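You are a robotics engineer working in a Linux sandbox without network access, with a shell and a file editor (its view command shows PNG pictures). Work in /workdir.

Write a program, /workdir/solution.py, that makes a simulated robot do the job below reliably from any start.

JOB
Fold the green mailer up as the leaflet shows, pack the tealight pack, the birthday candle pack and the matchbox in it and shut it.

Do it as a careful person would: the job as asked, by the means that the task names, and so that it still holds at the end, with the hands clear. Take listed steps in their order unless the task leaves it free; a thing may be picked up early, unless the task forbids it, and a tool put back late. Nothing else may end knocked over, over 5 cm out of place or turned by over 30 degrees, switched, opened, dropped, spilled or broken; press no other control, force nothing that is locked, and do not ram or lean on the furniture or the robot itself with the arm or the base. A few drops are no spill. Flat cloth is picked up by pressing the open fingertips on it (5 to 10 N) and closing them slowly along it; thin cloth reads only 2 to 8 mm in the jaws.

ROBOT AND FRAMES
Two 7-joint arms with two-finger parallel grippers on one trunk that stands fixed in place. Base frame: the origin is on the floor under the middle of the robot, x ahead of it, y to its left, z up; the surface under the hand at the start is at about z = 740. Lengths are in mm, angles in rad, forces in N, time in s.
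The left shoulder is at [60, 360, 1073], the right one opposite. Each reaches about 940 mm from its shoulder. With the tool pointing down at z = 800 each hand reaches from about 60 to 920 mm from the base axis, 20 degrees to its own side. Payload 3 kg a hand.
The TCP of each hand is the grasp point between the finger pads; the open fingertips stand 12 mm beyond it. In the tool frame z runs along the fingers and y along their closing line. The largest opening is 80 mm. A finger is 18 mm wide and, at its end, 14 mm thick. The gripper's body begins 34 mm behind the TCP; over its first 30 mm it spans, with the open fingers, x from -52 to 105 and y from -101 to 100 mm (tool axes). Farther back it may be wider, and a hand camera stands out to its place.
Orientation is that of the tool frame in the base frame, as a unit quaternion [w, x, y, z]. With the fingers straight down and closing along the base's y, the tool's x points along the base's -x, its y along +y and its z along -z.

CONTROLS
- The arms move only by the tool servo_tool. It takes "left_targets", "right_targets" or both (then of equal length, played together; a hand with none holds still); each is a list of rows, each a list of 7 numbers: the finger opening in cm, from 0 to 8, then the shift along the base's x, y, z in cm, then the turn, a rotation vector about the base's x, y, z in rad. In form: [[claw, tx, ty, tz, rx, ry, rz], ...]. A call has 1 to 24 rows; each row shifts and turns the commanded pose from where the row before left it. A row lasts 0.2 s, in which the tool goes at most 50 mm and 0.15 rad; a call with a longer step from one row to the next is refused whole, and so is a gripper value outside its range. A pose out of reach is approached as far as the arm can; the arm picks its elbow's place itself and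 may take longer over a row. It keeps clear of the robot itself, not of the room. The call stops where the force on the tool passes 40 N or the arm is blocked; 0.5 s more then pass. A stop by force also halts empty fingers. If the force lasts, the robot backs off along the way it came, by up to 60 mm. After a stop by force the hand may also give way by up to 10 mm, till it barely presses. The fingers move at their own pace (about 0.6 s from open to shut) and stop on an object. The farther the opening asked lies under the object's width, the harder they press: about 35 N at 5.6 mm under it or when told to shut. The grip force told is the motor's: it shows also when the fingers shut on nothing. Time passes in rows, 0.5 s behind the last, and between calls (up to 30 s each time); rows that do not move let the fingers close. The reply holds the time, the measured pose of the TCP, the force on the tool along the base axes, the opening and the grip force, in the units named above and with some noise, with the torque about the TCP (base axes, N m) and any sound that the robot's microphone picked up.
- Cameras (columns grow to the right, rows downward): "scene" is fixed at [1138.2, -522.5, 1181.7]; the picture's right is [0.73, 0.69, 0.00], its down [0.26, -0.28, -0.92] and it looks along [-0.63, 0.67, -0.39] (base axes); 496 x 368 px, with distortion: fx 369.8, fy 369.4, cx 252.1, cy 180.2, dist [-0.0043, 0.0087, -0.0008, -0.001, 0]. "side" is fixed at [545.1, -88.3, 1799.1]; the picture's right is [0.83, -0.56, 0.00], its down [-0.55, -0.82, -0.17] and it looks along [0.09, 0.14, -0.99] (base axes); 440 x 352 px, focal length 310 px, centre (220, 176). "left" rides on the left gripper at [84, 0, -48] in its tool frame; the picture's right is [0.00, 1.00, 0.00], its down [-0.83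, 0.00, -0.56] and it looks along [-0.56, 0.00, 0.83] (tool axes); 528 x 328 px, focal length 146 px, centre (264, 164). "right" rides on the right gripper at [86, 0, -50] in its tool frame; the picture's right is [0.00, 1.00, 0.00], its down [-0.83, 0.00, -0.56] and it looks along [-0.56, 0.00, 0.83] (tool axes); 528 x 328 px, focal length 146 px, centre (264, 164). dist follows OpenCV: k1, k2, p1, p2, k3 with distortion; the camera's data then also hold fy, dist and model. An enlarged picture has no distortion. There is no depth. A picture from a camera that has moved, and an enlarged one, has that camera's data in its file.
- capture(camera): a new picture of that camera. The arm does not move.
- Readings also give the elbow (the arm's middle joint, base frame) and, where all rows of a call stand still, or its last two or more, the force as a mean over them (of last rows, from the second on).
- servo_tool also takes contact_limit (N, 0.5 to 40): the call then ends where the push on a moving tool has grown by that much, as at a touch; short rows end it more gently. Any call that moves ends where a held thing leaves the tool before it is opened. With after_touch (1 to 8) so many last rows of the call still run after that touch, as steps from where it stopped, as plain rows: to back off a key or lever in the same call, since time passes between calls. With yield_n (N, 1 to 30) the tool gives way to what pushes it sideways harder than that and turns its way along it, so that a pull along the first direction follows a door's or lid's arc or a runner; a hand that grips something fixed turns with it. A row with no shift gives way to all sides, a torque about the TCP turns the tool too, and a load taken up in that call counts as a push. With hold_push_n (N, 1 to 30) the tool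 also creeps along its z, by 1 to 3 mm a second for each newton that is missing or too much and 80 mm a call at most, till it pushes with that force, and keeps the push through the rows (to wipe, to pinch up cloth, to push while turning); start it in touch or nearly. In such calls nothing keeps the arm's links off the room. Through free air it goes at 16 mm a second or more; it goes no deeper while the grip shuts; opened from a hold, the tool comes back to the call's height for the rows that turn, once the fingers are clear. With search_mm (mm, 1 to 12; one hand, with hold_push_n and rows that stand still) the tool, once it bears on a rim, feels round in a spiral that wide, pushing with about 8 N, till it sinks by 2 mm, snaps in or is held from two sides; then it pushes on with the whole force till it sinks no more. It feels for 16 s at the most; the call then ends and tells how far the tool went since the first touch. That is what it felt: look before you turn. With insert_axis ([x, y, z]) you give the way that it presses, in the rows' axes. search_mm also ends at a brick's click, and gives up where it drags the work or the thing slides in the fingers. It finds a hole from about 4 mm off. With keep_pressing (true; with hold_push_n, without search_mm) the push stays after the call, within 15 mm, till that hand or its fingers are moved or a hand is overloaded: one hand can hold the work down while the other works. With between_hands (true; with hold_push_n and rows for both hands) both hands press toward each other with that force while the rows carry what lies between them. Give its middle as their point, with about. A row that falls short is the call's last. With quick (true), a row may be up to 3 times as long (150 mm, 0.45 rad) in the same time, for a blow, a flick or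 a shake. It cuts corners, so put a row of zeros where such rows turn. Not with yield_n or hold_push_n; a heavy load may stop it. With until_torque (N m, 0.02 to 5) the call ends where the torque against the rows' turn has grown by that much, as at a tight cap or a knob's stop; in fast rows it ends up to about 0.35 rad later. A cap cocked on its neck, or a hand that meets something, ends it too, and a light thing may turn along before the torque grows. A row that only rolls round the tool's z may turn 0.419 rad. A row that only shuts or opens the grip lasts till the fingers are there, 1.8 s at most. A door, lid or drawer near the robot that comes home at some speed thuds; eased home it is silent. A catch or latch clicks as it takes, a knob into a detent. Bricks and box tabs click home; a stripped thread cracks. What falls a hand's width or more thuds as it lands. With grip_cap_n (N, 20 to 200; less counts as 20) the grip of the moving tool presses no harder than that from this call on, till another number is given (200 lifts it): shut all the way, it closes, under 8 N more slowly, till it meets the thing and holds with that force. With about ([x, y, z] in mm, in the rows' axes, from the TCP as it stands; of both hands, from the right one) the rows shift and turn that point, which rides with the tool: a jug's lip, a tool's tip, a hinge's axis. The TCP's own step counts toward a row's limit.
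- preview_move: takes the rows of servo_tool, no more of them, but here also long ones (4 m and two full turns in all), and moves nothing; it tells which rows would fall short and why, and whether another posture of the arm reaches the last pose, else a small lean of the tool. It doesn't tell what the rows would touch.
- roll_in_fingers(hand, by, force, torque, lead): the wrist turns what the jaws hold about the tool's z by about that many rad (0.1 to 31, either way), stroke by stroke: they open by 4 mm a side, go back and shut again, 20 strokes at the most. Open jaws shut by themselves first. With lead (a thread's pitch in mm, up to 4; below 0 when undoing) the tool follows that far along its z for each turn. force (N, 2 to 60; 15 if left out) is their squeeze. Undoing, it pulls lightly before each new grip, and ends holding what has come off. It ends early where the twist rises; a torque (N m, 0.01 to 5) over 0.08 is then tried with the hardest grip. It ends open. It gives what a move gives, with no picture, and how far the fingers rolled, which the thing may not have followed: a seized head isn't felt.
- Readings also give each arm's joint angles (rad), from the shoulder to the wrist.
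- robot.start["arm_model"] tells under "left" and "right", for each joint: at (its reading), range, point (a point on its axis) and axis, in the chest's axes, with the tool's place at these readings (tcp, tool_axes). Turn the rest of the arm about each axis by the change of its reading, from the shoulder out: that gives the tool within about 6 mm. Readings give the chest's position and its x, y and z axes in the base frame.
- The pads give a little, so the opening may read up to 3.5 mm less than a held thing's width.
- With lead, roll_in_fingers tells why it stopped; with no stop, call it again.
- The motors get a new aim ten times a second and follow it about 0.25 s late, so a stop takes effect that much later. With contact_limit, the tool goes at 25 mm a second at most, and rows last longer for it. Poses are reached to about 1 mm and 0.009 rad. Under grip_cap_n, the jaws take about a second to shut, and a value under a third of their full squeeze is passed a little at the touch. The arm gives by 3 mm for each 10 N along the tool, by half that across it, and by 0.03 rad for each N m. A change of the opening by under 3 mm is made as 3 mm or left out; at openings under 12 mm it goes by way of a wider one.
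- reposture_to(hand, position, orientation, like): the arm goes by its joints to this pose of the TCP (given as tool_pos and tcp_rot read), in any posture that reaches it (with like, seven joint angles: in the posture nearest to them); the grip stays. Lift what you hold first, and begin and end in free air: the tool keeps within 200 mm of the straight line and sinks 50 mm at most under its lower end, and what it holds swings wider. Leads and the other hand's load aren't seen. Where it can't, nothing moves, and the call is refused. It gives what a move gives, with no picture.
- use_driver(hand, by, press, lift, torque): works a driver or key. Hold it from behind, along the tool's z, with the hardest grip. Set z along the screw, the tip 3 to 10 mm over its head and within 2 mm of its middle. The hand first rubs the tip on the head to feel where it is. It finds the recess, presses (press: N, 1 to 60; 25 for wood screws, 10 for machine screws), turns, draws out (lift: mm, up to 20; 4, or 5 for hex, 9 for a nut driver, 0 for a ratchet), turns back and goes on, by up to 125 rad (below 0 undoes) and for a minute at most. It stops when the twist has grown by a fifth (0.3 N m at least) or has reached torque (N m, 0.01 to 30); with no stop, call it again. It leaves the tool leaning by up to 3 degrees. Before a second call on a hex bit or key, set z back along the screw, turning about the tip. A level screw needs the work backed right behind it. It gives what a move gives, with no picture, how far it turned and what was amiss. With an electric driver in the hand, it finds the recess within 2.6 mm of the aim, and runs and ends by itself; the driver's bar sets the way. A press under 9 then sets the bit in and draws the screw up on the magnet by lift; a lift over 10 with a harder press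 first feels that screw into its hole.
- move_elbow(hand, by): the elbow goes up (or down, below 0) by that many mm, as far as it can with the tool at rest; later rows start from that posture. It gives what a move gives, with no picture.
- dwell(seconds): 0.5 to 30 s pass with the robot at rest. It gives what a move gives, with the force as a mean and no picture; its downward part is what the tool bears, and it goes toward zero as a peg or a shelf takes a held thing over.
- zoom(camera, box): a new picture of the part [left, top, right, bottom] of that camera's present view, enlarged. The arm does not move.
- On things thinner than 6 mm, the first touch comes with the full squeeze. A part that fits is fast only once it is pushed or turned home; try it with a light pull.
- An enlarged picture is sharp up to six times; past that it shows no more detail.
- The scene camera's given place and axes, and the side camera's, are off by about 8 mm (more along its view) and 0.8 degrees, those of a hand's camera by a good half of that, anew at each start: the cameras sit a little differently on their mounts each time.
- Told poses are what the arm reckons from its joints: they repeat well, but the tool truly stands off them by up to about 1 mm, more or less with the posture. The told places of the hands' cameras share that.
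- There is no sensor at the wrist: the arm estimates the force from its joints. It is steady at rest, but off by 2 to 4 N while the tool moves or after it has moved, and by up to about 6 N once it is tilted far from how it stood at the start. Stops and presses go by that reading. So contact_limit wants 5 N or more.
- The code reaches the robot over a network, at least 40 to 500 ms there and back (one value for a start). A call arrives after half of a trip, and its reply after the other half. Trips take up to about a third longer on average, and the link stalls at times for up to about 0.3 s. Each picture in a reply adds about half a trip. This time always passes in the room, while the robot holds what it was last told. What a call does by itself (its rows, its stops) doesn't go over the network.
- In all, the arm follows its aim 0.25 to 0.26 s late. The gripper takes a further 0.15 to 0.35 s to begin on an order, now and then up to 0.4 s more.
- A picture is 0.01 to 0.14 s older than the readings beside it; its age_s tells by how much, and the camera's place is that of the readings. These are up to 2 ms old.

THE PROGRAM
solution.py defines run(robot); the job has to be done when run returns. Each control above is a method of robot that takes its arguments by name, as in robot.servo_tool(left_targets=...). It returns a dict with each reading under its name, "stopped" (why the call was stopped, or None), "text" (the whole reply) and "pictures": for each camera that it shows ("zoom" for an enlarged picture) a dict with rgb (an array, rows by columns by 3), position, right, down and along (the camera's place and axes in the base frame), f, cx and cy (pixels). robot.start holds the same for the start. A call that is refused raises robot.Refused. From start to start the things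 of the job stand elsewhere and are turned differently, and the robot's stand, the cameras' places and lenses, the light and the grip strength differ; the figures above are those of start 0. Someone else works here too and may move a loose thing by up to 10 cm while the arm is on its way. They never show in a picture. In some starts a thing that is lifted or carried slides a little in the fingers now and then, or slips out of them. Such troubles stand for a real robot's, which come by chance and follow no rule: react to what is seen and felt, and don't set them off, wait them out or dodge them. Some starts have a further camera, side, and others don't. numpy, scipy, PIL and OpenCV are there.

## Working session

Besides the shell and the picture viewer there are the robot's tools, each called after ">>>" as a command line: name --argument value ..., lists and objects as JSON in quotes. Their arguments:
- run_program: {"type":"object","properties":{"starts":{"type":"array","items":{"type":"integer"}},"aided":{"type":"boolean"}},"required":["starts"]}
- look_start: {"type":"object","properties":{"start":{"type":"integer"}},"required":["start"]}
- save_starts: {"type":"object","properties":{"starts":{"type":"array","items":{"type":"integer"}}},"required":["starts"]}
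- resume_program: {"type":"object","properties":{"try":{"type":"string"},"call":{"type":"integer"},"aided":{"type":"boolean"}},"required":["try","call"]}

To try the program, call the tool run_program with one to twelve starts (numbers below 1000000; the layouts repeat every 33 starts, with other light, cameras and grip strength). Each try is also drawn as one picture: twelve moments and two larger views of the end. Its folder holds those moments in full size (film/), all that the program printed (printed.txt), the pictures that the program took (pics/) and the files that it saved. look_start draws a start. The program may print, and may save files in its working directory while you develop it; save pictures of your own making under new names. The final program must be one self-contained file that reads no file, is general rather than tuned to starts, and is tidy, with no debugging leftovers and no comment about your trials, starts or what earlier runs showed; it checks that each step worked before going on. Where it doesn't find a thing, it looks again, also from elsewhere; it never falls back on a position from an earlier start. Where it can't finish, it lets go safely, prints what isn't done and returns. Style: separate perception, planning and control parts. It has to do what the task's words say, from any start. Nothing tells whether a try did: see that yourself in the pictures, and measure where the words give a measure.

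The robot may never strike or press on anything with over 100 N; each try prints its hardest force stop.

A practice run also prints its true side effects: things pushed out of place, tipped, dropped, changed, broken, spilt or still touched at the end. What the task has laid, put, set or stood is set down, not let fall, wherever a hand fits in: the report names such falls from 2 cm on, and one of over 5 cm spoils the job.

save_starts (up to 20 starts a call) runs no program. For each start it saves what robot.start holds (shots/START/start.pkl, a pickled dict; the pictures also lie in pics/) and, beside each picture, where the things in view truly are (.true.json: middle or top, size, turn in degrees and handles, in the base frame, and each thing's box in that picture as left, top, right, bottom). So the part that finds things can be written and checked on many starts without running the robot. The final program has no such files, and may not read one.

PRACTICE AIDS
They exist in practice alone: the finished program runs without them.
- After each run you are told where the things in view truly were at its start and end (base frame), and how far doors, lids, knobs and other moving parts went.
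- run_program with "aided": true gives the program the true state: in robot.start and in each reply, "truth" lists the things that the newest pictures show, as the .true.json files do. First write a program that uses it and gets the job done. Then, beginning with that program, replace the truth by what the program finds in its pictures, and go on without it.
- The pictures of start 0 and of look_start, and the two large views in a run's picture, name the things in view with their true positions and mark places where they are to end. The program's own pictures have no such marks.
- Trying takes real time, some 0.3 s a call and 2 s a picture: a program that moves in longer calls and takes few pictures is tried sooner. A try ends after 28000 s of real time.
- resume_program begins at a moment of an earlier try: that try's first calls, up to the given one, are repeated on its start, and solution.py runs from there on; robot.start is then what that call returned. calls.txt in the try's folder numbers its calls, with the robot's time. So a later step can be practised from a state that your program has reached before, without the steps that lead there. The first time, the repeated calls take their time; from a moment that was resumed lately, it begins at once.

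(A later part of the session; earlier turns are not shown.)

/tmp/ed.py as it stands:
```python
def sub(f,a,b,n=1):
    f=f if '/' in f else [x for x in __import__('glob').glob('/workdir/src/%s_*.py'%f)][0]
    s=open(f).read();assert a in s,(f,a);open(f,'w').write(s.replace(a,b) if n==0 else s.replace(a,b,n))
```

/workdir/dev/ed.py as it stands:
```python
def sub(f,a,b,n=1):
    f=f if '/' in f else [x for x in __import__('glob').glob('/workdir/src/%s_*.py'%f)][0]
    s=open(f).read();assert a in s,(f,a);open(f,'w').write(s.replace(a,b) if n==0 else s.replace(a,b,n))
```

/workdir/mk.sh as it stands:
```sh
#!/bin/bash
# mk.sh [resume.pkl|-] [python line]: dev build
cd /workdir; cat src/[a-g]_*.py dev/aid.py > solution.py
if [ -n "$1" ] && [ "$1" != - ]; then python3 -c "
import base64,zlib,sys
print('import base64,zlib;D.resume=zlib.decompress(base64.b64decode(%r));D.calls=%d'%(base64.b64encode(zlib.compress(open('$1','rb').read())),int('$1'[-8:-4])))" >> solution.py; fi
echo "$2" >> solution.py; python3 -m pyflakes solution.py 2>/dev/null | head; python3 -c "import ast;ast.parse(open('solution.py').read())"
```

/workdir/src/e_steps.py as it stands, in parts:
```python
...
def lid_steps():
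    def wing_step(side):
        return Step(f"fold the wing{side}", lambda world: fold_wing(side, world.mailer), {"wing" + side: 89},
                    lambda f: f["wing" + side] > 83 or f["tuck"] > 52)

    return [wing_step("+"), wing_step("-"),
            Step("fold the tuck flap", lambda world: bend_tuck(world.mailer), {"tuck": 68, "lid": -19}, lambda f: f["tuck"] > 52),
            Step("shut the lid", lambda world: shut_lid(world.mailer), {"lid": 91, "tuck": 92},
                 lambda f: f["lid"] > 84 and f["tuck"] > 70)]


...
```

```bash
cd /workdir && cat src/d_moves.py
```

```text
# ------------------------------------------ planning: the moves of each step
# A step is a script for a working hand and a holding hand, written in the
# mailer frame for the side of positive x and mirrored for the other.

FIRM, GENTLE = 200, 20
Move = namedtuple("Move", "work hold step rest limit push grip click dwell width free cue note",
                  defaults=((), (), 45.0, 0, None, None, FIRM, False, 0.0, None, False, None, None))
ARM_STIFFNESS = 3.0
RIM, GRIP_DEPTH, CARRY_HEIGHT = 66.5, 11.0, 52.0
WALLS_UP = [{"front": 85, "back": 82, "lid": -12}]


class Script:
    def __init__(self, moves, states, penalty=0.0):
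        self.moves, self.states, self.penalty = moves, states, penalty

    def mirrored(self):
        moves = [m._replace(work=[p.mirrored() for p in m.work], hold=[p.mirrored() for p in m.hold]) for m in self.moves]
        return Script(moves, [{other_side(k): v for k, v in folds.items()} for folds in self.states], self.penalty)

    def on(self, side):
        return self if side == "+" else self.mirrored()

    def card(self):
        return np.vstack([mailer_points(folds)[::2] for folds in self.states])

    def paths(self):
        """Both hands' poses in step with each other, from cruising height down and up again."""
        paths = {role: [getattr(self.moves[0], role)[0]] for role in ("work", "hold") if getattr(self.moves[0], role)}
        for move in self.moves:
            for i in range(max(len(move.work), len(move.hold))):
                for role, path in paths.items():
                    poses = getattr(move, role)
                    path.append(poses[min(i, len(poses) - 1)] if poses else path[-1])
        paths = {role: [cruising(path[0])] + path[1:] + [cruising(path[-1])] for role, path in paths.items()}
        return {role: paths[role][:1] + path for role, path in subdivide(paths, 50, 0.25).items()}

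    def balls(self):
        return np.vstack([hand_balls(pose) for path in self.paths.values() for pose in path])

    def pressed(self):
        """The places where the holding hand bears on the table."""
        tips = np.vstack([hand_balls(pose)[[-6, -3], :3] for pose in self.paths.get("hold", [])] + [np.zeros((1, 3))])
        return tips[tips[:, 2] < 15]

    def misses_card(self):
        """Whether the working hand keeps off the mailer in the moves that may not touch it."""
        poses, last = [], self.paths["work"][0]
        for move in self.moves:
            if move.free:
                poses += subdivide({"work": [last, *move.work]}, 25, 0.2)["work"]
            last = move.work[-1] if move.work else last
        return not poses or clearance(np.vstack([hand_balls(pose) for pose in poses]), spatial.cKDTree(self.card)).min() > 10


CRUISE = 300.0


def lowest_point(pose):
    balls = hand_balls(pose)
    return (balls[:, 2] - balls[:, 3]).min()


def cruising(pose):
    """The pose lifted, in the mailer frame, over all that stands on the table."""
    return pose.moved(UP * max(0.0, CRUISE - lowest_point(pose)))


def spaced(first, last, step):
    return np.linspace(first, last, math.ceil(abs(last - first) / step) + 1)


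def downward(camera):
    """Fingers down, with the camera's side of the hand at this heading."""
    return turn("z", camera) @ np.diag([1.0, -1.0, -1.0])


def leaning(R, towards, degrees):
    return turn(heading(towards + 90), degrees) @ R


def placed(point, R, w, local=(0, 0, TIP)):
    """The pose that puts a point of the tool at a place."""
    return Pose(np.asarray(point, float) - R @ np.asarray(local, float), R, w)


def on_panel(folds, name, x, y, z=CARD / 2):
    return apply(panel_frames(folds)[name], (x, y, z))


def outer_face(point, push, camera, slope, w=0.0, overlap=0.0):
    """A finger's outer face at a point, facing the heading push and leaning back by slope."""
    R = leaning(downward(push + 90 * camera), push + 180, slope)
    return placed(point, R, w, (0, camera * (w / 2 + FINGER), TIP - overlap))


def poking(point, push, R):
    """The shut fingertips behind a point of a panel that they push along its normal push."""
    local = R.T @ push
    return placed(point - push * (9 * abs(local[0]) + FINGER * abs(local[1])), R, 0.0)


class Press:
    """Both open fingertips pressing card on the table; the wrist leans to the heading towards."""

    def __init__(self, x, y, towards, lean=38.0, newtons=14.0, w=80.0):
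        R = leaning(downward(towards + 180), towards, lean)
        self.touching = placed((x, y, CARD - 0.8), R, w, (-9 if lean > 0 else 9, 0, TIP))
        self.over = self.touching.moved(UP * 25)
        self.newtons = newtons

    def down(self):
        return [Move(hold=[self.touching.moved(UP * 5)], step=12),
                Move(hold=[self.touching.moved(-UP * self.newtons / ARM_STIFFNESS)], step=1.5)]

    def up(self):
        return [Move(hold=[self.touching.moved(UP * 3)], step=2), Move(hold=[self.over], step=10)]


class WallGrip:
    """Jaws round a wall, which they hold upright and press on the table; grip gives their pose
    for an angle of the wall and an opening."""

    def __init__(self, grip, angle, newtons=9.0):
        self.grip, self.angle, self.sink = grip, angle, UP * newtons / ARM_STIFFNESS
        self.over = grip(angle, 40).backed(30).moved(UP * 15)

    def down(self):
        return [Move(hold=[self.grip(self.angle, 40)], step=12), Move(hold=[self.grip(self.angle, 0)], rest=4),
                Move(hold=[self.grip(self.angle, 0).moved(-self.sink / 2), self.grip(90, 0).moved(-self.sink)], step=3)]

    def up(self):
        return [Move(hold=[self.grip(90, 0)]), Move(hold=[self.grip(90, 40)], rest=3),
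                Move(hold=[self.grip(90, 40).backed(30).moved(UP * 15)], step=15)]


class Pinch:
    """Jaws round a panel, where it stands."""

    def __init__(self, grip):
        self.grip = grip
        self.over = grip.opened(60).backed(45)

    def down(self):
        return [Move(hold=[self.grip.opened(60)], step=12), Move(hold=[self.grip], rest=4), Move(hold=[self.grip.moved(-UP)])]

    def up(self):
        return [Move(hold=[self.grip.opened(60)], rest=3), Move(hold=[self.over], step=15)]


def front_grip(folds, x, lean, camera):
    return WallGrip(lambda angle, w: pinching({"front": angle}, "front", x, -116, 270 - lean, camera, w), folds["front"])


def ear_grip(folds, elevation):
    """Holds the back wall by its ear of negative x, as long as that is not turned in."""
    return WallGrip(lambda angle, w: pinching({"back": angle}, "back_ear+", 127, 98, elevation, -1, w).mirrored(),
                    folds["back"], 12.0)


class Flap:
    """A finger's outer face working a flap that lies on the table and points to the heading out."""

    def __init__(self, x, y, out, length, camera, w=80.0):
        self.hinge, self.out, self.length, self.camera, self.w = np.array([x, y, 0.0]), out, length, camera, w

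    def finger(self, angle, radius, slope, feed=0.0, overlap=0.0):
        c, s = cos_sin(angle)
        point = self.hinge + heading(self.out) * (radius * c + CARD / 2 * s - feed) + UP * (CARD / 2 * (1 - c) + radius * s)
        return outer_face(point, self.out + 180, self.camera, slope, self.w, overlap)

    def at(self, angle, slid=5.0):
        """The finger pushing the flap, once that is off the table."""
        if angle >= 90:
            return self.finger(angle, self.length - 11, 0, slid)
        return self.finger(angle, self.length, ramp(angle, (10, 0), (42, 6), (60, 10), (90, 0)), slid,
                           ramp(angle, (10, 6), (20, 11)))

    def lift(self, top, slid=5.0):
        """The finger bears on the cut edge and takes it up by friction, then pushes on to the angle top."""
        apart = self.finger(0, self.length + 7, -1)
        arc = [self.finger(a, self.length - ramp(a, (0, 4), (42, 3)), ramp(a, (0, -1), (6, 0), (42, 6)),
                           ramp(a, (0, 0), (6, 3), (42, 7))) for a in range(0, 43, 2)]
        onward = [self.finger(a, self.length, ramp(a, (42, 6), (60, 10), (90, 0)), ramp(a, (42, 9), (75, slid)),
                              ramp(a, (42, 2), (85, 11))) if a < 90 else self.at(a, slid)
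                  for a in spaced(50, top, 10)]
        return [Move(work=[apart.moved(UP * 6)], step=12),
                Move(work=[apart, self.finger(0, self.length + 1, -1), self.finger(0, self.length - 2, -1)], step=3.5),
                Move(work=arc[:5], step=1.0, rest=3), Move(work=arc[5:], step=3.5, note="caught"),
                Move(work=onward, step=10)]

    def over(self):
        return self.finger(0, self.length + 7, -1).moved(UP * 25)


def pinching(folds, name, x, y, elevation, camera, w):
    """Jaws round a side panel at a point of the flat blank; the wrist lies outward, turned towards the lid."""
    to_wrist, side = heading(elevation), heading(elevation + 90 * camera)
    R = np.c_[side, np.cross(-to_wrist, side), -to_wrist]
    return Pose(np.array([x, y, CARD / 2]), R, w).under(panel_frames(folds)[name])


def flap_holder(x=-195.0):
    """Holds the blank by the flat side flap of negative x, clear of the walls and the lid."""
    return Press(x, 0, 180, 30, 16)


def base_holder(x):
    """Holds the box by its base, close behind the front wall."""
    return Press(x, -25, 90, -10, 16)


def held(hold, first, moves, entry=None):
    """The moves of the working hand, from the pose first on, while the other hand holds the card down."""
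    approach = [entry, first] if entry else [first]
    return [Move(work=approach, hold=[hold.over]), *hold.down(), *moves, *hold.up()]


def fold_front(folds):
    """Lifts the front wall and bends it far over, so that it springs back to upright. The holding
    hand starts on the base and then makes room."""
    scripts = []
    for y, lean in ((125, 30), (150, 15)):
        for side, camera in itertools.product((side for side in "+-" if folds["wing" + side] < 30), (1, -1)):
            wall, near, far = Flap(28, -59, 270, 64.4, camera), Press(28, 45, 90, 30), Press(28, y, 90, lean)
            moves = [Move(work=[wall.over()], hold=[near.over]), *near.down(), *wall.lift(62),
                     Move(work=[wall.at(45), wall.at(30, -8)], step=8), *near.up(), Move(hold=[far.over]), *far.down(),
                     Move(work=[wall.at(a) for a in spaced(30, 154, 10)], step=8, dwell=7.0, note="pushed"),
                     Move(work=[wall.at(a) for a in (130, 110, 90, 65)] + [wall.at(65).moved((0, -12, 15))], step=14),
                     *far.up()]
            scripts.append(Script(moves, [{"front": 90, "wing-": folds[other_side("wing" + side)]}]).on(side))
    return scripts


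def slide(folds, way):
    """Takes the mailer by its front wall, or by a raised wing while that wall lies flat, and slides it
    through the places of way, given in its own frame."""
    if folds["front"] > 40:
        grips = [pinching(folds, "front", x, -112, 270 - lean, camera, 0.0)
                 for x, lean in ((30, 0), (-30, 0), (30, -25), (-30, 25)) for camera in (1, -1)]
    else:
        grips = [pinching({"wing+": 72}, "wing+", 115, 198, elevation, camera, 0.0).on(side)
                 for side in "+-" if folds["wing" + side] > 45 for elevation in (0, 25, -20) for camera in (1, -1)]
    scripts = []
    for grip in grips:
        last = grip.under(way[-1])
        moves = [Move(work=[grip.opened(40).backed(45)]), Move(work=[grip.opened(40)], step=12), Move(work=[grip], rest=4),
                 Move(work=[grip.under(place) for place in way], step=12, rest=2, note="slid"),
                 Move(work=[last.opened(40)], rest=3), Move(work=[last.opened(40).backed(45)], step=15)]
        scripts.append(Script(moves, [folds]))
    return scripts


def stand_wing(side):
    """Lifts a wing of the lid off the table, to serve as a handle for the back wall."""
    scripts = []
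    for hold in (Press(-50, 185, 225, 38), Press(-60, 200, 180, 38), Press(-50, 170, 270, 38)):
        for camera in (1, -1):
            wing = Flap(77, 202, 0, 53.8, camera)
            moves = wing.lift(125)
            moves[-1] = moves[-1]._replace(note="pushed")
            moves.append(Move(work=[wing.at(90), wing.at(50), wing.at(50).moved((12, 0, 10))], step=12))
            scripts.append(Script(held(hold, wing.over(), moves), [{"front": 85, "wing+": 90}]).on(side))
    return scripts


def fold_back(side, folds):
    """Swings the back wall far over by the lid's wing; the lid is bent back, so that it stays out of the way."""
    def grip(back, lid, wing, w=0.0):
        return pinching({"back": back, "lid": lid, "wing+": wing}, "wing+", 115, 200, elevation, camera, w)

    def swung(back):
        lid = ramp(back, (0, 0), (30, -5), (105, -26), (155, -42))
        return grip(back, lid, ramp(back, (0, 74), (40, 60), (100, 30)))

    first = max(folds["back"], 0)
    found = first, folds["lid"], max(folds["wing" + side], ramp(first, (0, 72), (25, 0)))
    scripts = []
    hold = base_holder(-32)
    for elevation, camera in ((30, -1), (15, -1), (15, 1)):
        moves = [Move(work=[grip(*found, 50).backed(45)], hold=[hold.over]), *hold.down(),
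                 Move(work=[grip(*found, 50)], step=12), Move(work=[grip(*found)], rest=5, width=CARD, note="gripped"),
                 Move(work=[swung(back) for back in spaced(first, 116, 8)], step=12, rest=2, note="upright"), *hold.up(),
                 Move(hold=[hold.over.moved((0, 0, 50)), hold.over.moved((-40, -70, 110))], step=20, note="left"),
                 Move(work=[swung(back) for back in spaced(122, 152, 6)], step=8, dwell=7.0, note="pushed"),
                 Move(work=[grip(back, ramp(back, (90, -15), (155, -42)), 30) for back in spaced(145, 90, 10)], step=12),
                 Move(work=[grip(90, -15, 30, 50)], rest=4), Move(work=[grip(90, -15, 30, 50).backed(50)], step=15)]
        scripts.append(Script(moves, [{"front": 85}]).on(side))
    return scripts


EAR_POKES = {  # by the ear's angle: the heading of the wrist and its lean
    "front": [((0, -30, 35), (90, -30, 35), (125, -28, 28))],
    "back": [((0, -5, 41), (20, -5, 40), (40, -5, 35), (60, -15, 25), (80, -38, 15), (100, -48, 15), (125, -68, 15))],
}


def fold_ear(wall, side, folds, first):
    """Turns an ear of an upright wall in, and far enough for it to stay in. The fingertips keep to one
    spot on the ear, for any sliding would tip the wall."""
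    name, sign = wall + "_ear+", 1 if wall == "back" else -1
    found = folds[wall] if first or wall == "back" else 90

    def poke(ear):
        towards, lean = (np.interp(ear, *np.array(style).T[[0, k]]) for k in (1, 2))
        T = panel_frames({wall: ramp(ear, (10, found), (70, max(found, 87))), name: ear})[name]
        return poking(apply(T, (132.5, sign * 91, 0)), T[:3, 2], leaning(downward(towards), towards, lean))

    holds = [flap_holder(x) for x in (-170, -205)] if first else [front_grip(folds, -60, 40, camera) for camera in (-1, 1)]
    scripts = []
    for style in EAR_POKES[wall]:
        behind = poke(0).moved((2, 20 * sign, 0))
        moves = [Move(work=[behind], step=20), Move(work=[poke(ear) for ear in spaced(0, 126, 9)], step=9, dwell=6.0, note="pushed"),
                 Move(work=[poke(ear) for ear in (110, 90, 70, 58)] + [poke(58).backed(40)], step=14)]
        scripts += [Script(held(hold, behind.moved((35, 0, 35)), moves), WALLS_UP).on(side) for hold in holds]
    return scripts


def raise_side(side, folds):
    """Stands the tip of a side flap up as a handle, and carries the outer wall up by it."""
    def grip(outer, w=0.0):
        inner = ramp(outer, (0, 56), (20, 46), (88, 15))
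        return pinching({"outer+": outer, "top+": 8, "inner+": inner}, "inner+", 211, 0, 0, -1, w)

    flap = Flap(160, 0, 0, 62, 1)
    moves = flap.lift(95) + [
        Move(work=[flap.at(70), flap.at(40).moved((10, 0, 0)), flap.at(40).moved((10, 0, 35))], step=12),
        Move(work=[grip(0, 70).backed(45)]), Move(work=[grip(0, 70)], step=12), Move(work=[grip(0)], rest=4),
        Move(work=[grip(outer) for outer in spaced(0, 88, 8)], step=10, dwell=4.0, note="carried"),
        Move(work=[grip(outer) for outer in (75, 65, 55)], step=12), Move(work=[grip(55, 50)], rest=3),
        Move(work=[grip(55, 50).backed(45)], step=15)]
    return [Script(held(front_grip(folds, -60, 40, camera), flap.over(), moves), WALLS_UP).on(side)
            for camera in (-1, 1)]


def roll_side(side, folds, first):
    """Rolls a raised side flap over the ears. One finger bends the inner wall over and down while the
    other backs the outer wall; the palm flattens the wall's top, and the jaws bring the tabs to their slots."""
    def astride(z, slope, w, x=90.3):
        return placed((x, 0, z), leaning(downward(270), 0, slope), w, (0, -w / 2, TIP))

    def upright(z, w):
        return Pose(np.array([84.5, 0.0, z]), downward(270), w)

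    moves = [
        Move(work=[astride(38, 35, 60, 120)], step=10),
        Move(work=[astride(37, 35, 60)], step=6, note="backed"),
        Move(work=[astride(35, 28, 56), astride(32, 20, 52), astride(30, 10, 47), astride(29, 0, 42)], step=4, note="over"),
        Move(work=[astride(29, 0, w) for w in range(38, 13, -4)], rest=2, note="closing"),
        Move(work=[upright(39, 14)], step=2), Move(work=[upright(35, 14)], push=14.0, rest=8),
        Move(work=[upright(35, 34)], push=24.0, rest=23, dwell=6.0, note="flat"),
        Move(work=[upright(35, 34)], push=4.0, rest=10), Move(work=[upright(35, 20)], push=4.0, rest=4),
        Move(work=[upright(35, 0)], push=3.0, rest=10, note="shut"),
        Move(work=[upright(35, 0)], push=18.0, rest=8, grip=GENTLE),
        Move(work=[upright(35, 0)], push=28.0, rest=23, grip=GENTLE, click=True, note="clicked"),
        Move(work=[upright(35, 14)], push=20.0, rest=15, dwell=3.0, note="seated"),
        Move(work=[upright(42, 26)], rest=3), Move(work=[upright(90, 26)], step=12)]
    holds = [ear_grip(folds, elevation) for elevation in (55, 60)] if first else [
        front_grip(folds, -60, 40, camera) for camera in (-1, 1)]
    return [Script(held(hold, astride(38, 35, 60, 250), moves), WALLS_UP).on(side) for hold in holds]


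def walled(folds):
    """The fold angles of the box with all four walls done."""
    return {**folds, **side_folds("+"), **side_folds("-")}


def pack_grip(size, flip, lean, offset):
    """The open jaws round the top of a pack's long sides, in the pack's frame."""
    point = heading(flip) * offset + UP * (size[2] - GRIP_DEPTH)
    return placed(point, leaning(downward(flip), flip, lean), size[1] + 14)


def at_level(pose, z):
    return Pose(np.array([*pose.p[:2], z]), pose.R, pose.w)


def carry(width, entry, taking, way, leaving):
    """Takes a pack at the pose taking, carries it along the way and lets it go at the pose leaving."""
    holding = {"grip": GENTLE, "width": width}
    over = at_level(leaving, way[-1].p[2])
    return [Move(work=entry + [taking.moved(UP * 80)], free=True),
            Move(work=[taking.moved(UP * (GRIP_DEPTH + 6))], step=20, free=True, cue="aim"),
            Move(work=[taking.moved(UP * (GRIP_DEPTH + 5))], step=5), Move(work=[taking], step=5, limit=10.0),
            Move(work=[taking.opened(0)], rest=7, **holding),
            Move(work=[at_level(taking, CARRY_HEIGHT).opened(0)], step=15, cue="lifted", **holding),
            Move(work=[at_level(way[0], CARRY_HEIGHT).opened(0)], step=20, free=True, **holding),
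            Move(work=[pose.opened(0) for pose in way + [over]], step=15, cue="check load", **holding),
            Move(work=[over.opened(0)], step=10, **holding),
            Move(work=[leaving.opened(0)], step=10, limit=10.0, **holding),
            Move(work=[leaving.opened(width + 6)], rest=3, grip=GENTLE),
            Move(work=[over.opened(width + 6)], step=15)]


def stow(size, origin, slot, folds):
    """Carries a pack round the lid and over the front wall to its slot in the box. There the hand's camera is
    over the front wall, and the palm stays over the rim."""
    side = math.copysign(1, origin[0, 3])
    scripts = []
    for gate, lean, flip in itertools.product(((190 * side, -40), (230 * side, -70), (110 * side, -160)), (0, 6), (0, 180)):
        grip = pack_grip(size, flip, lean, slot[1] + 12)
        taking = grip.under(origin)
        leaving = grip.under(rigid(turn("z", 270 - flip), slot))
        leaving = at_level(leaving, max(leaving.p[2], RIM + 2.5 + 0.4 * lean - PALM))
        way = [Pose(np.array([*p, RIM + 32]), leaving.R, 0.0) for p in (gate, leaving.p[:2] - (0, 35))]
        entry = [Pose(np.array([*gate, RIM + 90]), taking.R, taking.w)]
        scripts.append(Script(carry(size[1], entry, taking, way, leaving), [folds], lean / 100))
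    return scripts


def set_aside(size, origin, goal, folds):
    """Carries a pack to another place on the table."""
    scripts = []
    for lean, flip in itertools.product((0, 8), (0, 180)):
        grip = pack_grip(size, flip, lean, 0)
        leaving = grip.under(goal).moved(UP * 2)
        scripts.append(Script(carry(size[1], [], grip.under(origin), [at_level(leaving, CARRY_HEIGHT)], leaving), [folds]))
    return scripts


def drag(size, origin, shift, headings, folds):
    """Presses the shut fingertips on a pack and draws it over the table; the wrist leans to one of the headings."""
    scripts = []
    for lean, towards, roll in itertools.product((20, 35, 48), headings, (0, 180)):
        R = leaning(downward(towards + roll), towards, lean)
        touching = placed(origin[:3, 3] + UP * size[2], R, 0.0, (-9 if roll else 9, 0, TIP))
        pressing = touching.moved(-UP * 7 / ARM_STIFFNESS)
        moves = [Move(work=[touching.moved(heading(towards) * 90 + UP * 130), touching.moved(UP * 40)], free=True),
                 Move(work=[touching.moved(UP * 7)], step=15, cue="aim"),
                 Move(work=[touching.moved(UP * 6)], step=15), Move(work=[pressing], step=2, rest=2, cue="lifted"),
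                 Move(work=[pressing.moved(shift)], step=8, rest=2, free=True),
                 Move(work=[touching.moved(shift + UP * 30)], step=10),
                 Move(work=[cruising(touching.moved(shift + heading(towards) * 40))], free=True)]
        scripts.append(Script(moves, [folds]))
    return scripts


def fold_wing(side, folds):
    """Bends a wing of the lid far over, while the other hand holds the lid by the tuck flap."""
    lid = {name: folds[name] for name in ("back", "lid", "tuck")}
    first = min(folds["wing" + side], 60) - 10

    def poke(wing):
        T = panel_frames({**lid, "wing+": wing})["wing+"]
        towards = ramp(wing, (0, 15), (60, -15), (120, -45), (153, -55))
        return poking(apply(T, (123, 201, 0)), T[:3, 2], leaning(downward(towards), towards, lean))

    scripts = []
    for (x, elevation, lean), camera in itertools.product(((-15, 110, 40), (-45, 130, 40), (-45, 130, 28)), (1, -1)):
        hold, behind = Pinch(pinching(lid, "tuck", x, 286, elevation, camera, 0.0)), poke(first - 20)
        moves = [Move(work=[behind], step=15),
                 Move(work=[poke(wing) for wing in spaced(first, 153, 9)], step=9, dwell=6.0, note="pushed"),
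                 Move(work=[poke(wing) for wing in (130, 110, 90, 70)] + [poke(70).backed(40)], step=14)]
        scripts.append(Script(held(hold, behind.backed(50), moves), [walled(lid)]).on(side))
    return scripts


def bend_tuck(folds):
    """Takes the tuck flap by its edge and turns it over; the lid leans back meanwhile, to spare the wrist."""
    def grip(tuck, w=0.0):
        lid = ramp(tuck, (folds["tuck"], folds["lid"]), (40, -20), (120, -42))
        return pinching({"back": folds["back"], "lid": lid, "tuck": tuck}, "tuck", 0, 287, elevation, camera, w)

    scripts = []
    for elevation, camera in itertools.product((90, 70, 110), (1, -1)):
        moves = [Move(work=[grip(folds["tuck"], 60).backed(50)]), Move(work=[grip(folds["tuck"], 60)], step=12),
                 Move(work=[grip(folds["tuck"])], rest=4, width=CARD),
                 Move(work=[grip(tuck) for tuck in spaced(folds["tuck"], 120, 8)], step=10, dwell=6.0, note="turned"),
                 Move(work=[grip(tuck) for tuck in (105, 90, 70)], step=12), Move(work=[grip(70, 50)], rest=3),
                 Move(work=[grip(70, 50).backed(45)], step=15)]
        scripts.append(Script(moves, [walled(folds)]))
    return scripts


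def shut_lid(folds):
    """Takes the lid and the tuck flap between the fingertips like a roof, creases the flap, lowers both
    till the flap's edge is behind the front wall, and presses the lid home with the rear finger.
    While the lid stands steep, the palm bears on the ridge and keeps the box from sliding."""
    def spots(lid, tuck, front=48.0, rear=48.0):
        frames = panel_frames({"back": 90, "lid": lid, "tuck": tuck})
        return apply(frames["tuck"], (0, 238.6 + front, 0)), apply(frames["lid"], (0, 238.6 - rear, 0))

    def finger(point, rear, tilt, w):
        return placed(point, leaning(downward(90 + 90 * camera), 270, tilt), w, (0, rear * camera * w / 2, TIP))

    def roof(*state):
        front, rear = spots(*state)
        _, run, rise = rear - front
        return finger(front, -1, math.degrees(math.atan2(rise, run)), math.hypot(run, rise))

    def lowered(lid):
        return roof(lid, ramp(lid, (0, 157), (30, 150), (55, 119), (70, 107)), ramp(lid, (38, 48), (56, 33), (70, 30)))

    def pressing(lid, tilt, w):
        return finger(spots(lid, 0)[1], 1, tilt, w).moved(UP * FINGER * cos_sin(max(0, -tilt))[1])

    def from_upright():
        found, bent = min(folds["lid"] + folds["back"] - 90, 0), min(folds["tuck"], 110)
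        creasing = max(found, -14)
        down = [finger(spots(ramp(tuck, (bent, found), (145, creasing)), tuck, ramp(tuck, (100, 35), (145, 40)))[0], -1,
                       ramp(tuck, (125, 0), (145, creasing)), ramp(tuck, (125, 72), (145, 50))) for tuck in spaced(bent, 145, 7)]
        crease = [roof(creasing, *state) for state in ((147, 40, 34), (152, 41, 37), (158, 42, 40), (158, 48.5, 47))]
        return [Move(work=[down[0].moved(UP * 25)]), Move(work=down, step=6), Move(work=crease, step=3, rest=2, dwell=6.0),
                Move(work=[lowered(lid) for lid in spaced(creasing + 3, 38, 3)], step=6),
                Move(work=[lowered(lid) for lid in spaced(38, 56, 3)], step=5)]

    def from_half_open():
        lid = min(folds["lid"], 56)
        astride = roof(folds["lid"], folds["tuck"], ramp(lid, (38, 48), (56, 33)))
        return [Move(work=[astride.opened(80).backed(45)]), Move(work=[astride.opened(80)], step=8),
                Move(work=[astride.opened(w) for w in spaced(80, astride.w, 5)] + [astride.towards(lowered(lid), 0.5)], step=4),
                Move(work=[lowered(lid) for lid in spaced(lid, 56, 3)], step=4, rest=2)]

    def tucking():
        return [Move(work=[lowered(lid) for lid in spaced(56, 70, 2)], step=3, limit=15.0, note="in"),
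                Move(work=[pressing(70, 16, w) for w in spaced(lowered(70).w, 66, 4)], step=4, rest=2),
                Move(work=[pressing(lid, ramp(lid, (70, 16), (76, 0), (88, -16)), 66) for lid in spaced(70, 88, 2)],
                     step=4, limit=20.0, note="low"),
                Move(work=[pressing(88, -16, w) for w in spaced(66, 22, 4)], step=4, rest=2),
                Move(work=[pressing(88, tilt, 22) for tilt in spaced(-16, 0, 4)], step=4)]

    scripts = []
    for camera in (1, -1):
        shut = pressing(90, 0, 22)
        if folds["lid"] > 66:
            moves = [Move(work=[shut.moved(UP * 65)]), Move(work=[shut.moved(UP * 3)], step=3, limit=20.0)]
        else:
            moves = (from_half_open() if folds["lid"] > 20 else from_upright()) + tucking()
        moves += [Move(work=[shut], push=16.0, rest=12), Move(work=[shut], push=29.0, rest=15, dwell=6.0, note="shut"),
                  Move(work=[shut.moved(UP * 2), shut.moved(UP * 12)], step=2), Move(work=[shut.moved(UP * 40)], step=10)]
        scripts.append(Script(moves, [walled(folds)]))
    return scripts
```

```bash
cd /workdir && python3 - <<'E'
exec(open('/workdir/dev/ed.py').read())
sub('src/e_steps.py','''f["wing" + side] > 83 or f["tuck"] > 52)''','''f["wing" + side] > 83 or f["tuck"] > 42)''')
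sub('src/e_steps.py','''{"tuck": 68, "lid": -19}, lambda f: f["tuck"] > 52)''','''{"tuck": 60, "lid": -19}, lambda f: f["tuck"] > 42)''')
E
./mk.sh
```

```text
(no output)
```

>>> run_program --starts '[2,3,4,7]' --aided true

```text
start 2: the program ran to its end; ended at 1285 s after 956 calls; force stops 0; side effects: none; picture: runs/096_start2/film.png
truly, at the start (base frame, mm): green mailer middle [551.0, 177.0, 741.0], turned 125.0 degrees; tealight pack middle [676.0, -90.0, 749.0], turned 76.0 degrees; green mailer inside top [548.0, 175.0, 743.0], turned 125.0 degrees; birthday candle pack middle [767.0, -154.0, 748.0], turned -30.0 degrees; matchbox middle [852.0, 100.0, 748.0], turned 120.0 degrees; green mailer front wall middle [625.0, 230.0, 741.0], turned to 0.0 degrees (shut 90.0, open 0.0); green mailer right front ear middle [560.0, 320.0, 741.0], turned to -0.0 degrees (shut 90.0, open 0.0); green mailer right outer wall middle [481.0, 276.0, 741.0], turned to -0.0 degrees (shut 90.0, open 0.0); green mailer right wall top middle [460.0, 305.0, 741.0], turned to -0.0 degrees (shut 90.0, open 0.0); green mailer left lid wing middle [461.0, -11.0, 741.0], turned to 0.0 degrees (shut 90.0, open 0.0); green mailer left back ear middle [542.0, 34.0, 741.0], turned to 0.0 degrees (shut 90.0, open 0.0); green mailer left front ear middle [689.0, 139.0, 741.0], turned to -0.0 degrees (shut 90.0, open 0.0); green mailer left inner wall middle [662.0, 21.0, 741.0], turned to 0.0 degrees (shut 90.0, open 0.0); green mailer right inner wall middle [439.0, 334.0, 741.0], turned to 0.0 degrees (shut 90.0, open 0.0); green mailer back wall middle [476.0, 124.0, 741.0], turned to -0.0 degrees (shut 90.0, open 0.0); green mailer right back ear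 middle [413.0, 216.0, 741.0], turned to -0.0 degrees (shut 90.0, open 0.0)
truly, at the end (base frame, mm): green mailer middle [541.0, 88.0, 741.0], turned -85.0 degrees; tealight pack middle [546.0, 61.0, 752.0], turned 5.0 degrees; green mailer inside top [545.0, 88.0, 743.0], turned -85.0 degrees; birthday candle pack middle [538.0, 114.0, 751.0], turned -174.0 degrees; matchbox middle [545.0, 62.0, 770.0], turned -174.0 degrees; green mailer lid middle [542.0, 88.0, 804.0], turned to 91.0 degrees (shut 90.0, open 0.0); green mailer left wall top middle [534.0, 173.0, 807.0], turned to 87.8 degrees (shut 90.0, open 0.0); green mailer right wall top middle [548.0, 3.0, 807.0], turned to 86.9 degrees (shut 90.0, open 0.0); green mailer left lid wing middle [536.0, 165.0, 780.0], turned to 89.1 degrees (shut 90.0, open 0.0); green mailer right lid wing middle [548.0, 11.0, 780.0], turned to 89.1 degrees (shut 90.0, open 0.0); green mailer tuck flap middle [486.0, 83.0, 773.0], turned to 91.1 degrees (shut 90.0, open 0.0); green mailer front wall middle [482.0, 83.0, 774.0], turned to 89.3 degrees (shut 90.0, open 0.0); green mailer back wall middle [599.0, 93.0, 774.0], turned to 91.2 degrees (shut 90.0, open 0.0); green mailer left inner wall middle [535.0, 169.0, 775.0], turned to 91.6 degrees (shut 90.0, open 0.0); green mailer right inner wall middle [548.0, 7.0, 775.0], turned to 92.4 degrees (shut 90.0, open 0.0); green mailer left outer wall middle [534.0, 176.0, 774.0], turned to 89.6 degrees (shut 90.0, open 0.0)
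truly, parts that move: green mailer front wall turns from 90 (shut) to 0 (open) degrees: 0 at the start, 0 to 148.2 on the way, 89.3 at the end; green mailer right front ear turns from 90 (shut) to 0 (open) degrees: -0 at the start, -27.8 to 132.9 on the way, 89.5 at the end; green mailer right outer wall turns from 90 (shut) to 0 (open) degrees: -0 at the start, -0 to 90.5 on the way, 89.6 at the end; green mailer right wall top turns from 90 (shut) to 0 (open) degrees: -0 at the start, -0.5 to 88.8 on the way, 86.9 at the end; green mailer left lid wing turns from 90 (shut) to 0 (open) degrees: 0 at the start, 0 to 151.9 on the way, 89.1 at the end; green mailer left back ear turns from 90 (shut) to 0 (open) degrees: 0 at the start, -10.6 to 119.6 on the way, 89.5 at the end; green mailer left front ear turns from 90 (shut) to 0 (open) degrees: -0 at the start, -27.8 to 123 on the way, 89.5 at the end; green mailer left inner wall turns from 90 (shut) to 0 (open) degrees: 0 at the start, 0 to 130.4 on the way, 91.6 at the end
4 cams e-1.2,0.7,0.2
#333 roll+ r1.0 ok0.79 e-0,1,0 B=80 fe+=73/81 be+=69/78 o+=46/50 t+=72/41 i+=21/73
#374 roll+ r1.0 ok0.76 e-1,1,-0 B=90 fe+=90 be+=90 o+=90 t+=90/88 i+=90
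#689 move matchbox l0.8 a[ 0. -0.] ok0.69 e-2,-1,0 p-1,2,-0
Trying to move the matchbox: the matchbox has moved.
#720 move matchbox l1.0 ok0.72 e-2,-1,0 p-0,2,1
#746 move matchbox l1.1 a[-0.  0.] ok0.73 e-1,-2,1 p-1,1,-0
The mailer is folded, packed and shut.

start 3: the program ran to its end; ended at 1211 s after 769 calls; force stops 0; side effects: none; picture: runs/096_start3/film.png
truly, at the start (base frame, mm): green mailer middle [536.0, 137.0, 741.0], turned -42.0 degrees; tealight pack middle [819.0, 45.0, 749.0], turned -17.0 degrees; green mailer inside top [539.0, 140.0, 743.0], turned -42.0 degrees; birthday candle pack middle [788.0, -153.0, 748.0], turned -92.0 degrees; matchbox middle [642.0, -120.0, 748.0], turned 81.0 degrees; green mailer back wall middle [597.0, 205.0, 741.0], turned to -0.0 degrees (shut 90.0, open 0.0); green mailer left back ear middle [514.0, 278.0, 741.0], turned to 0.0 degrees (shut 90.0, open 0.0); green mailer lid middle [657.0, 272.0, 741.0], turned to -0.0 degrees (shut 90.0, open 0.0); green mailer left lid wing middle [582.0, 340.0, 741.0], turned to 0.0 degrees (shut 90.0, open 0.0); green mailer left outer wall middle [446.0, 218.0, 741.0], turned to -0.0 degrees (shut 90.0, open 0.0); green mailer right back ear middle [679.0, 130.0, 741.0], turned to 0.0 degrees (shut 90.0, open 0.0); green mailer right lid wing middle [733.0, 205.0, 741.0], turned to 0.0 degrees (shut 90.0, open 0.0); green mailer left wall top middle [419.0, 242.0, 741.0], turned to 0.0 degrees (shut 90.0, open 0.0); green mailer tuck flap middle [715.0, 336.0, 741.0], turned to -0.0 degrees (shut 90.0, open 0.0); green mailer right outer wall middle [626.0, 56.0, 741.0], turned to -0.0 degrees (shut 90.0, open 0.0); green mailer left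 inner wall middle [393.0, 265.0, 741.0], turned to 0.0 degrees (shut 90.0, open 0.0)
truly, at the end (base frame, mm): green mailer middle [495.0, 117.0, 741.0], turned -74.0 degrees; tealight pack middle [518.0, 94.0, 752.0], turned -165.0 degrees; green mailer inside top [499.0, 119.0, 743.0], turned -74.0 degrees; birthday candle pack middle [497.0, 144.0, 751.0], turned -164.0 degrees; matchbox middle [530.0, 100.0, 770.0], turned 15.0 degrees; green mailer lid middle [495.0, 118.0, 805.0], turned to 90.8 degrees (shut 90.0, open 0.0); green mailer right wall top middle [518.0, 35.0, 807.0], turned to 78.1 degrees (shut 90.0, open 0.0); green mailer left wall top middle [472.0, 200.0, 807.0], turned to 89.8 degrees (shut 90.0, open 0.0); green mailer right lid wing middle [516.0, 43.0, 780.0], turned to 89.6 degrees (shut 90.0, open 0.0); green mailer tuck flap middle [443.0, 103.0, 774.0], turned to 93.2 degrees (shut 90.0, open 0.0); green mailer left lid wing middle [475.0, 192.0, 780.0], turned to 88.9 degrees (shut 90.0, open 0.0); green mailer front wall middle [438.0, 102.0, 774.0], turned to 89.3 degrees (shut 90.0, open 0.0); green mailer back wall middle [551.0, 133.0, 774.0], turned to 91.1 degrees (shut 90.0, open 0.0); green mailer right inner wall middle [517.0, 39.0, 776.0], turned to 101.1 degrees (shut 90.0, open 0.0); green mailer left inner wall middle [473.0, 196.0, 775.0], turned to 89.8 degrees (shut 90.0, open 0.0); green mailer right outer wall middle [519.0, 32.0, 774.0], turned to 89.7 degrees (shut 90.0, open 0.0)
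truly, parts that move: green mailer back wall turns from 90 (shut) to 0 (open) degrees: -0 at the start, -0 to 104 on the way, 91.1 at the end; green mailer left back ear turns from 90 (shut) to 0 (open) degrees: 0 at the start, -7.2 to 118.6 on the way, 89.5 at the end; green mailer lid turns from 90 (shut) to 0 (open) degrees: -0 at the start, -20.5 to 91.5 on the way, 90.8 at the end; green mailer left lid wing turns from 90 (shut) to 0 (open) degrees: 0 at the start, 0 to 152.6 on the way, 88.9 at the end; green mailer left outer wall turns from 90 (shut) to 0 (open) degrees: -0 at the start, -0 to 89.9 on the way, 89.6 at the end; green mailer right back ear turns from 90 (shut) to 0 (open) degrees: 0 at the start, -1.3 to 122.2 on the way, 89.5 at the end; green mailer right lid wing turns from 90 (shut) to 0 (open) degrees: 0 at the start, 0 to 152.4 on the way, 89.6 at the end; green mailer left wall top turns from 90 (shut) to 0 (open) degrees: 0 at the start, -0.3 to 112 on the way, 89.8 at the end
4 cams e-0.3,-1.0,-0.3
#458 roll- l1.0 ok0.64 e-1,-0,0 t+=90/78 fe-=90 be-=90 o-=90 i-=90
The mailer is folded, packed and shut.

start 4: the program ran to its end; ended at 977 s after 718 calls; force stops 0; side effects: none; picture: runs/096_start4/film.png
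truly, at the start (base frame, mm): green mailer middle [524.0, 130.0, 741.0], turned -62.0 degrees; tealight pack middle [771.0, -16.0, 749.0], turned 12.0 degrees; green mailer inside top [527.0, 132.0, 743.0], turned -62.0 degrees; birthday candle pack middle [809.0, -125.0, 748.0], turned -90.0 degrees; matchbox middle [682.0, -143.0, 748.0], turned -123.0 degrees; green mailer left outer wall middle [467.0, 237.0, 741.0], turned to -0.0 degrees (shut 90.0, open 0.0); green mailer left wall top middle [450.0, 269.0, 741.0], turned to 0.0 degrees (shut 90.0, open 0.0); green mailer left back ear middle [551.0, 271.0, 741.0], turned to 0.0 degrees (shut 90.0, open 0.0); green mailer left front ear middle [392.0, 186.0, 741.0], turned to -0.0 degrees (shut 90.0, open 0.0); green mailer left inner wall middle [434.0, 300.0, 741.0], turned to 0.0 degrees (shut 90.0, open 0.0); green mailer back wall middle [605.0, 173.0, 741.0], turned to -0.0 degrees (shut 90.0, open 0.0); green mailer front wall middle [443.0, 87.0, 741.0], turned to 0.0 degrees (shut 90.0, open 0.0); green mailer left lid wing middle [637.0, 305.0, 741.0], turned to 0.0 degrees (shut 90.0, open 0.0); green mailer lid middle [684.0, 215.0, 741.0], turned to -0.0 degrees (shut 90.0, open 0.0); green mailer right outer wall middle [580.0, 23.0, 741.0], turned to -0.0 degrees (shut 90.0, open 0.0); green mailer right back ear middle [655.0, 74.0, 741.0], turned to 0.0 degrees (shut 90.0, open 0.0)
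truly, at the end (base frame, mm): green mailer middle [545.0, 59.0, 741.0], turned -85.0 degrees; tealight pack middle [554.0, 33.0, 752.0], turned 3.0 degrees; green mailer inside top [549.0, 59.0, 743.0], turned -85.0 degrees; birthday candle pack middle [544.0, 85.0, 751.0], turned -176.0 degrees; matchbox middle [550.0, 36.0, 770.0], turned -176.0 degrees; green mailer lid middle [545.0, 59.0, 804.0], turned to 91.0 degrees (shut 90.0, open 0.0); green mailer left wall top middle [538.0, 144.0, 807.0], turned to 88.7 degrees (shut 90.0, open 0.0); green mailer right wall top middle [552.0, -26.0, 807.0], turned to 87.5 degrees (shut 90.0, open 0.0); green mailer left lid wing middle [539.0, 136.0, 780.0], turned to 89.1 degrees (shut 90.0, open 0.0); green mailer tuck flap middle [492.0, 55.0, 773.0], turned to 94.0 degrees (shut 90.0, open 0.0); green mailer right lid wing middle [552.0, -18.0, 780.0], turned to 89.1 degrees (shut 90.0, open 0.0); green mailer front wall middle [486.0, 54.0, 774.0], turned to 89.3 degrees (shut 90.0, open 0.0); green mailer back wall middle [603.0, 64.0, 774.0], turned to 91.2 degrees (shut 90.0, open 0.0); green mailer left inner wall middle [538.0, 140.0, 775.0], turned to 90.6 degrees (shut 90.0, open 0.0); green mailer right inner wall middle [552.0, -22.0, 775.0], turned to 91.9 degrees (shut 90.0, open 0.0); green mailer left outer wall middle [538.0, 147.0, 774.0], turned to 89.6 degrees (shut 90.0, open 0.0)
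truly, parts that move: green mailer left outer wall turns from 90 (shut) to 0 (open) degrees: -0 at the start, -0 to 90.4 on the way, 89.6 at the end; green mailer left wall top turns from 90 (shut) to 0 (open) degrees: 0 at the start, -1.1 to 91.5 on the way, 88.7 at the end; green mailer left back ear turns from 90 (shut) to 0 (open) degrees: 0 at the start, -10.4 to 119.5 on the way, 89.5 at the end; green mailer left front ear turns from 90 (shut) to 0 (open) degrees: -0 at the start, -22.6 to 123.8 on the way, 89.5 at the end; green mailer left inner wall turns from 90 (shut) to 0 (open) degrees: 0 at the start, 0 to 130.7 on the way, 90.6 at the end; green mailer back wall turns from 90 (shut) to 0 (open) degrees: -0 at the start, -0 to 104.9 on the way, 91.2 at the end; green mailer front wall turns from 90 (shut) to 0 (open) degrees: 0 at the start, 0 to 146.2 on the way, 89.3 at the end; green mailer left lid wing turns from 90 (shut) to 0 (open) degrees: 0 at the start, 0 to 151.6 on the way, 89.1 at the end
4 cams e-0.2,-0.2,0.0
The mailer is folded, packed and shut.

start 7: the program ran to its end; ended at 603 s after 347 calls; force stops 0; side effects: none; picture: runs/096_start7/film.png
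truly, at the start (base frame, mm): green mailer middle [618.0, 115.0, 741.0], turned -6.0 degrees; tealight pack middle [586.0, -100.0, 749.0], turned -86.0 degrees; green mailer inside top [618.0, 119.0, 743.0], turned -6.0 degrees; birthday candle pack middle [727.0, -175.0, 748.0], turned 139.0 degrees; matchbox middle [750.0, -105.0, 748.0], turned -24.0 degrees; green mailer left back ear middle [517.0, 216.0, 741.0], turned to 0.0 degrees (shut 90.0, open 0.0); green mailer left outer wall middle [498.0, 128.0, 741.0], turned to -0.0 degrees (shut 90.0, open 0.0); green mailer back wall middle [628.0, 206.0, 741.0], turned to -0.0 degrees (shut 90.0, open 0.0); green mailer left wall top middle [462.0, 132.0, 741.0], turned to 0.0 degrees (shut 90.0, open 0.0); green mailer left lid wing middle [537.0, 307.0, 741.0], turned to 0.0 degrees (shut 90.0, open 0.0); green mailer left inner wall middle [427.0, 135.0, 741.0], turned to 0.0 degrees (shut 90.0, open 0.0); green mailer lid middle [637.0, 295.0, 741.0], turned to -0.0 degrees (shut 90.0, open 0.0); green mailer left front ear middle [498.0, 37.0, 741.0], turned to -0.0 degrees (shut 90.0, open 0.0); green mailer front wall middle [608.0, 24.0, 741.0], turned to 0.0 degrees (shut 90.0, open 0.0); green mailer right back ear middle [738.0, 193.0, 741.0], turned to 0.0 degrees (shut 90.0, open 0.0); green mailer right outer wall middle [738.0, 102.0, 741.0], turned to -0.0 degrees (shut 90.0, open 0.0)
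truly, at the end (base frame, mm): green mailer middle [708.0, 97.0, 795.0], turned -73.0 degrees; tealight pack middle [796.0, -314.0, 749.0], turned -85.0 degrees; green mailer inside top [711.0, 98.0, 792.0], turned -73.0 degrees; birthday candle pack middle [727.0, -175.0, 748.0], turned 139.0 degrees; matchbox middle [757.0, -120.0, 748.0], turned -20.0 degrees; green mailer front wall middle [712.0, 98.0, 863.0], turned to 88.0 degrees (shut 90.0, open 0.0); green mailer left front ear middle [698.0, 183.0, 838.0], turned to 89.5 degrees (shut 90.0, open 0.0); green mailer left outer wall middle [711.0, 190.0, 808.0], turned to 89.6 degrees (shut 90.0, open 0.0); green mailer left inner wall middle [714.0, 183.0, 808.0], turned to 91.2 degrees (shut 90.0, open 0.0); green mailer left wall top middle [740.0, 195.0, 822.0], turned to 88.2 degrees (shut 90.0, open 0.0); green mailer right front ear middle [740.0, -9.0, 867.0], turned to -10.0 degrees (shut 90.0, open 0.0); green mailer left back ear middle [724.0, 190.0, 778.0], turned to 89.5 degrees (shut 90.0, open 0.0); green mailer left lid wing middle [813.0, 209.0, 808.0], turned to 87.7 degrees (shut 90.0, open 0.0); green mailer back wall middle [761.0, 112.0, 755.0], turned to 90.4 degrees (shut 90.0, open 0.0); green mailer right outer wall middle [743.0, -19.0, 796.0], turned to 1.3 degrees (shut 90.0, open 0.0); green mailer lid middle [841.0, 136.0, 785.0], turned to -9.5 degrees (shut 90.0, open 0.0)
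truly, parts that move: green mailer left back ear turns from 90 (shut) to 0 (open) degrees: 0 at the start, -9 to 117.8 on the way, 89.5 at the end; green mailer left outer wall turns from 90 (shut) to 0 (open) degrees: -0 at the start, -0 to 90.4 on the way, 89.6 at the end; green mailer back wall turns from 90 (shut) to 0 (open) degrees: -0 at the start, -0 to 105.8 on the way, 90.4 at the end; green mailer left wall top turns from 90 (shut) to 0 (open) degrees: 0 at the start, -1 to 91 on the way, 88.2 at the end; green mailer left lid wing turns from 90 (shut) to 0 (open) degrees: 0 at the start, 0 to 154.9 on the way, 87.7 at the end; green mailer left inner wall turns from 90 (shut) to 0 (open) degrees: 0 at the start, 0 to 129.4 on the way, 91.2 at the end; green mailer lid turns from 90 (shut) to 0 (open) degrees: -0 at the start, -26.9 to 0.1 on the way, -9.5 at the end; green mailer left front ear turns from 90 (shut) to 0 (open) degrees: -0 at the start, -24.5 to 134.3 on the way, 89.5 at the end
4 cams e-1.2,-0.2,0.1
  MOVED matchbox #324-325 [  7. -15.   0.]
Stopped: the mailer's state is not to be made out. Still to do: turn the back_ear+ in, turn the front_ear+ in, raise the side+, roll the side+ in, roll the side- in, pack the birthday candle pack, pack the tealight pack, pack the matchbox, fold the wing+, fold the wing-, fold the tuck flap, shut the lid.
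```

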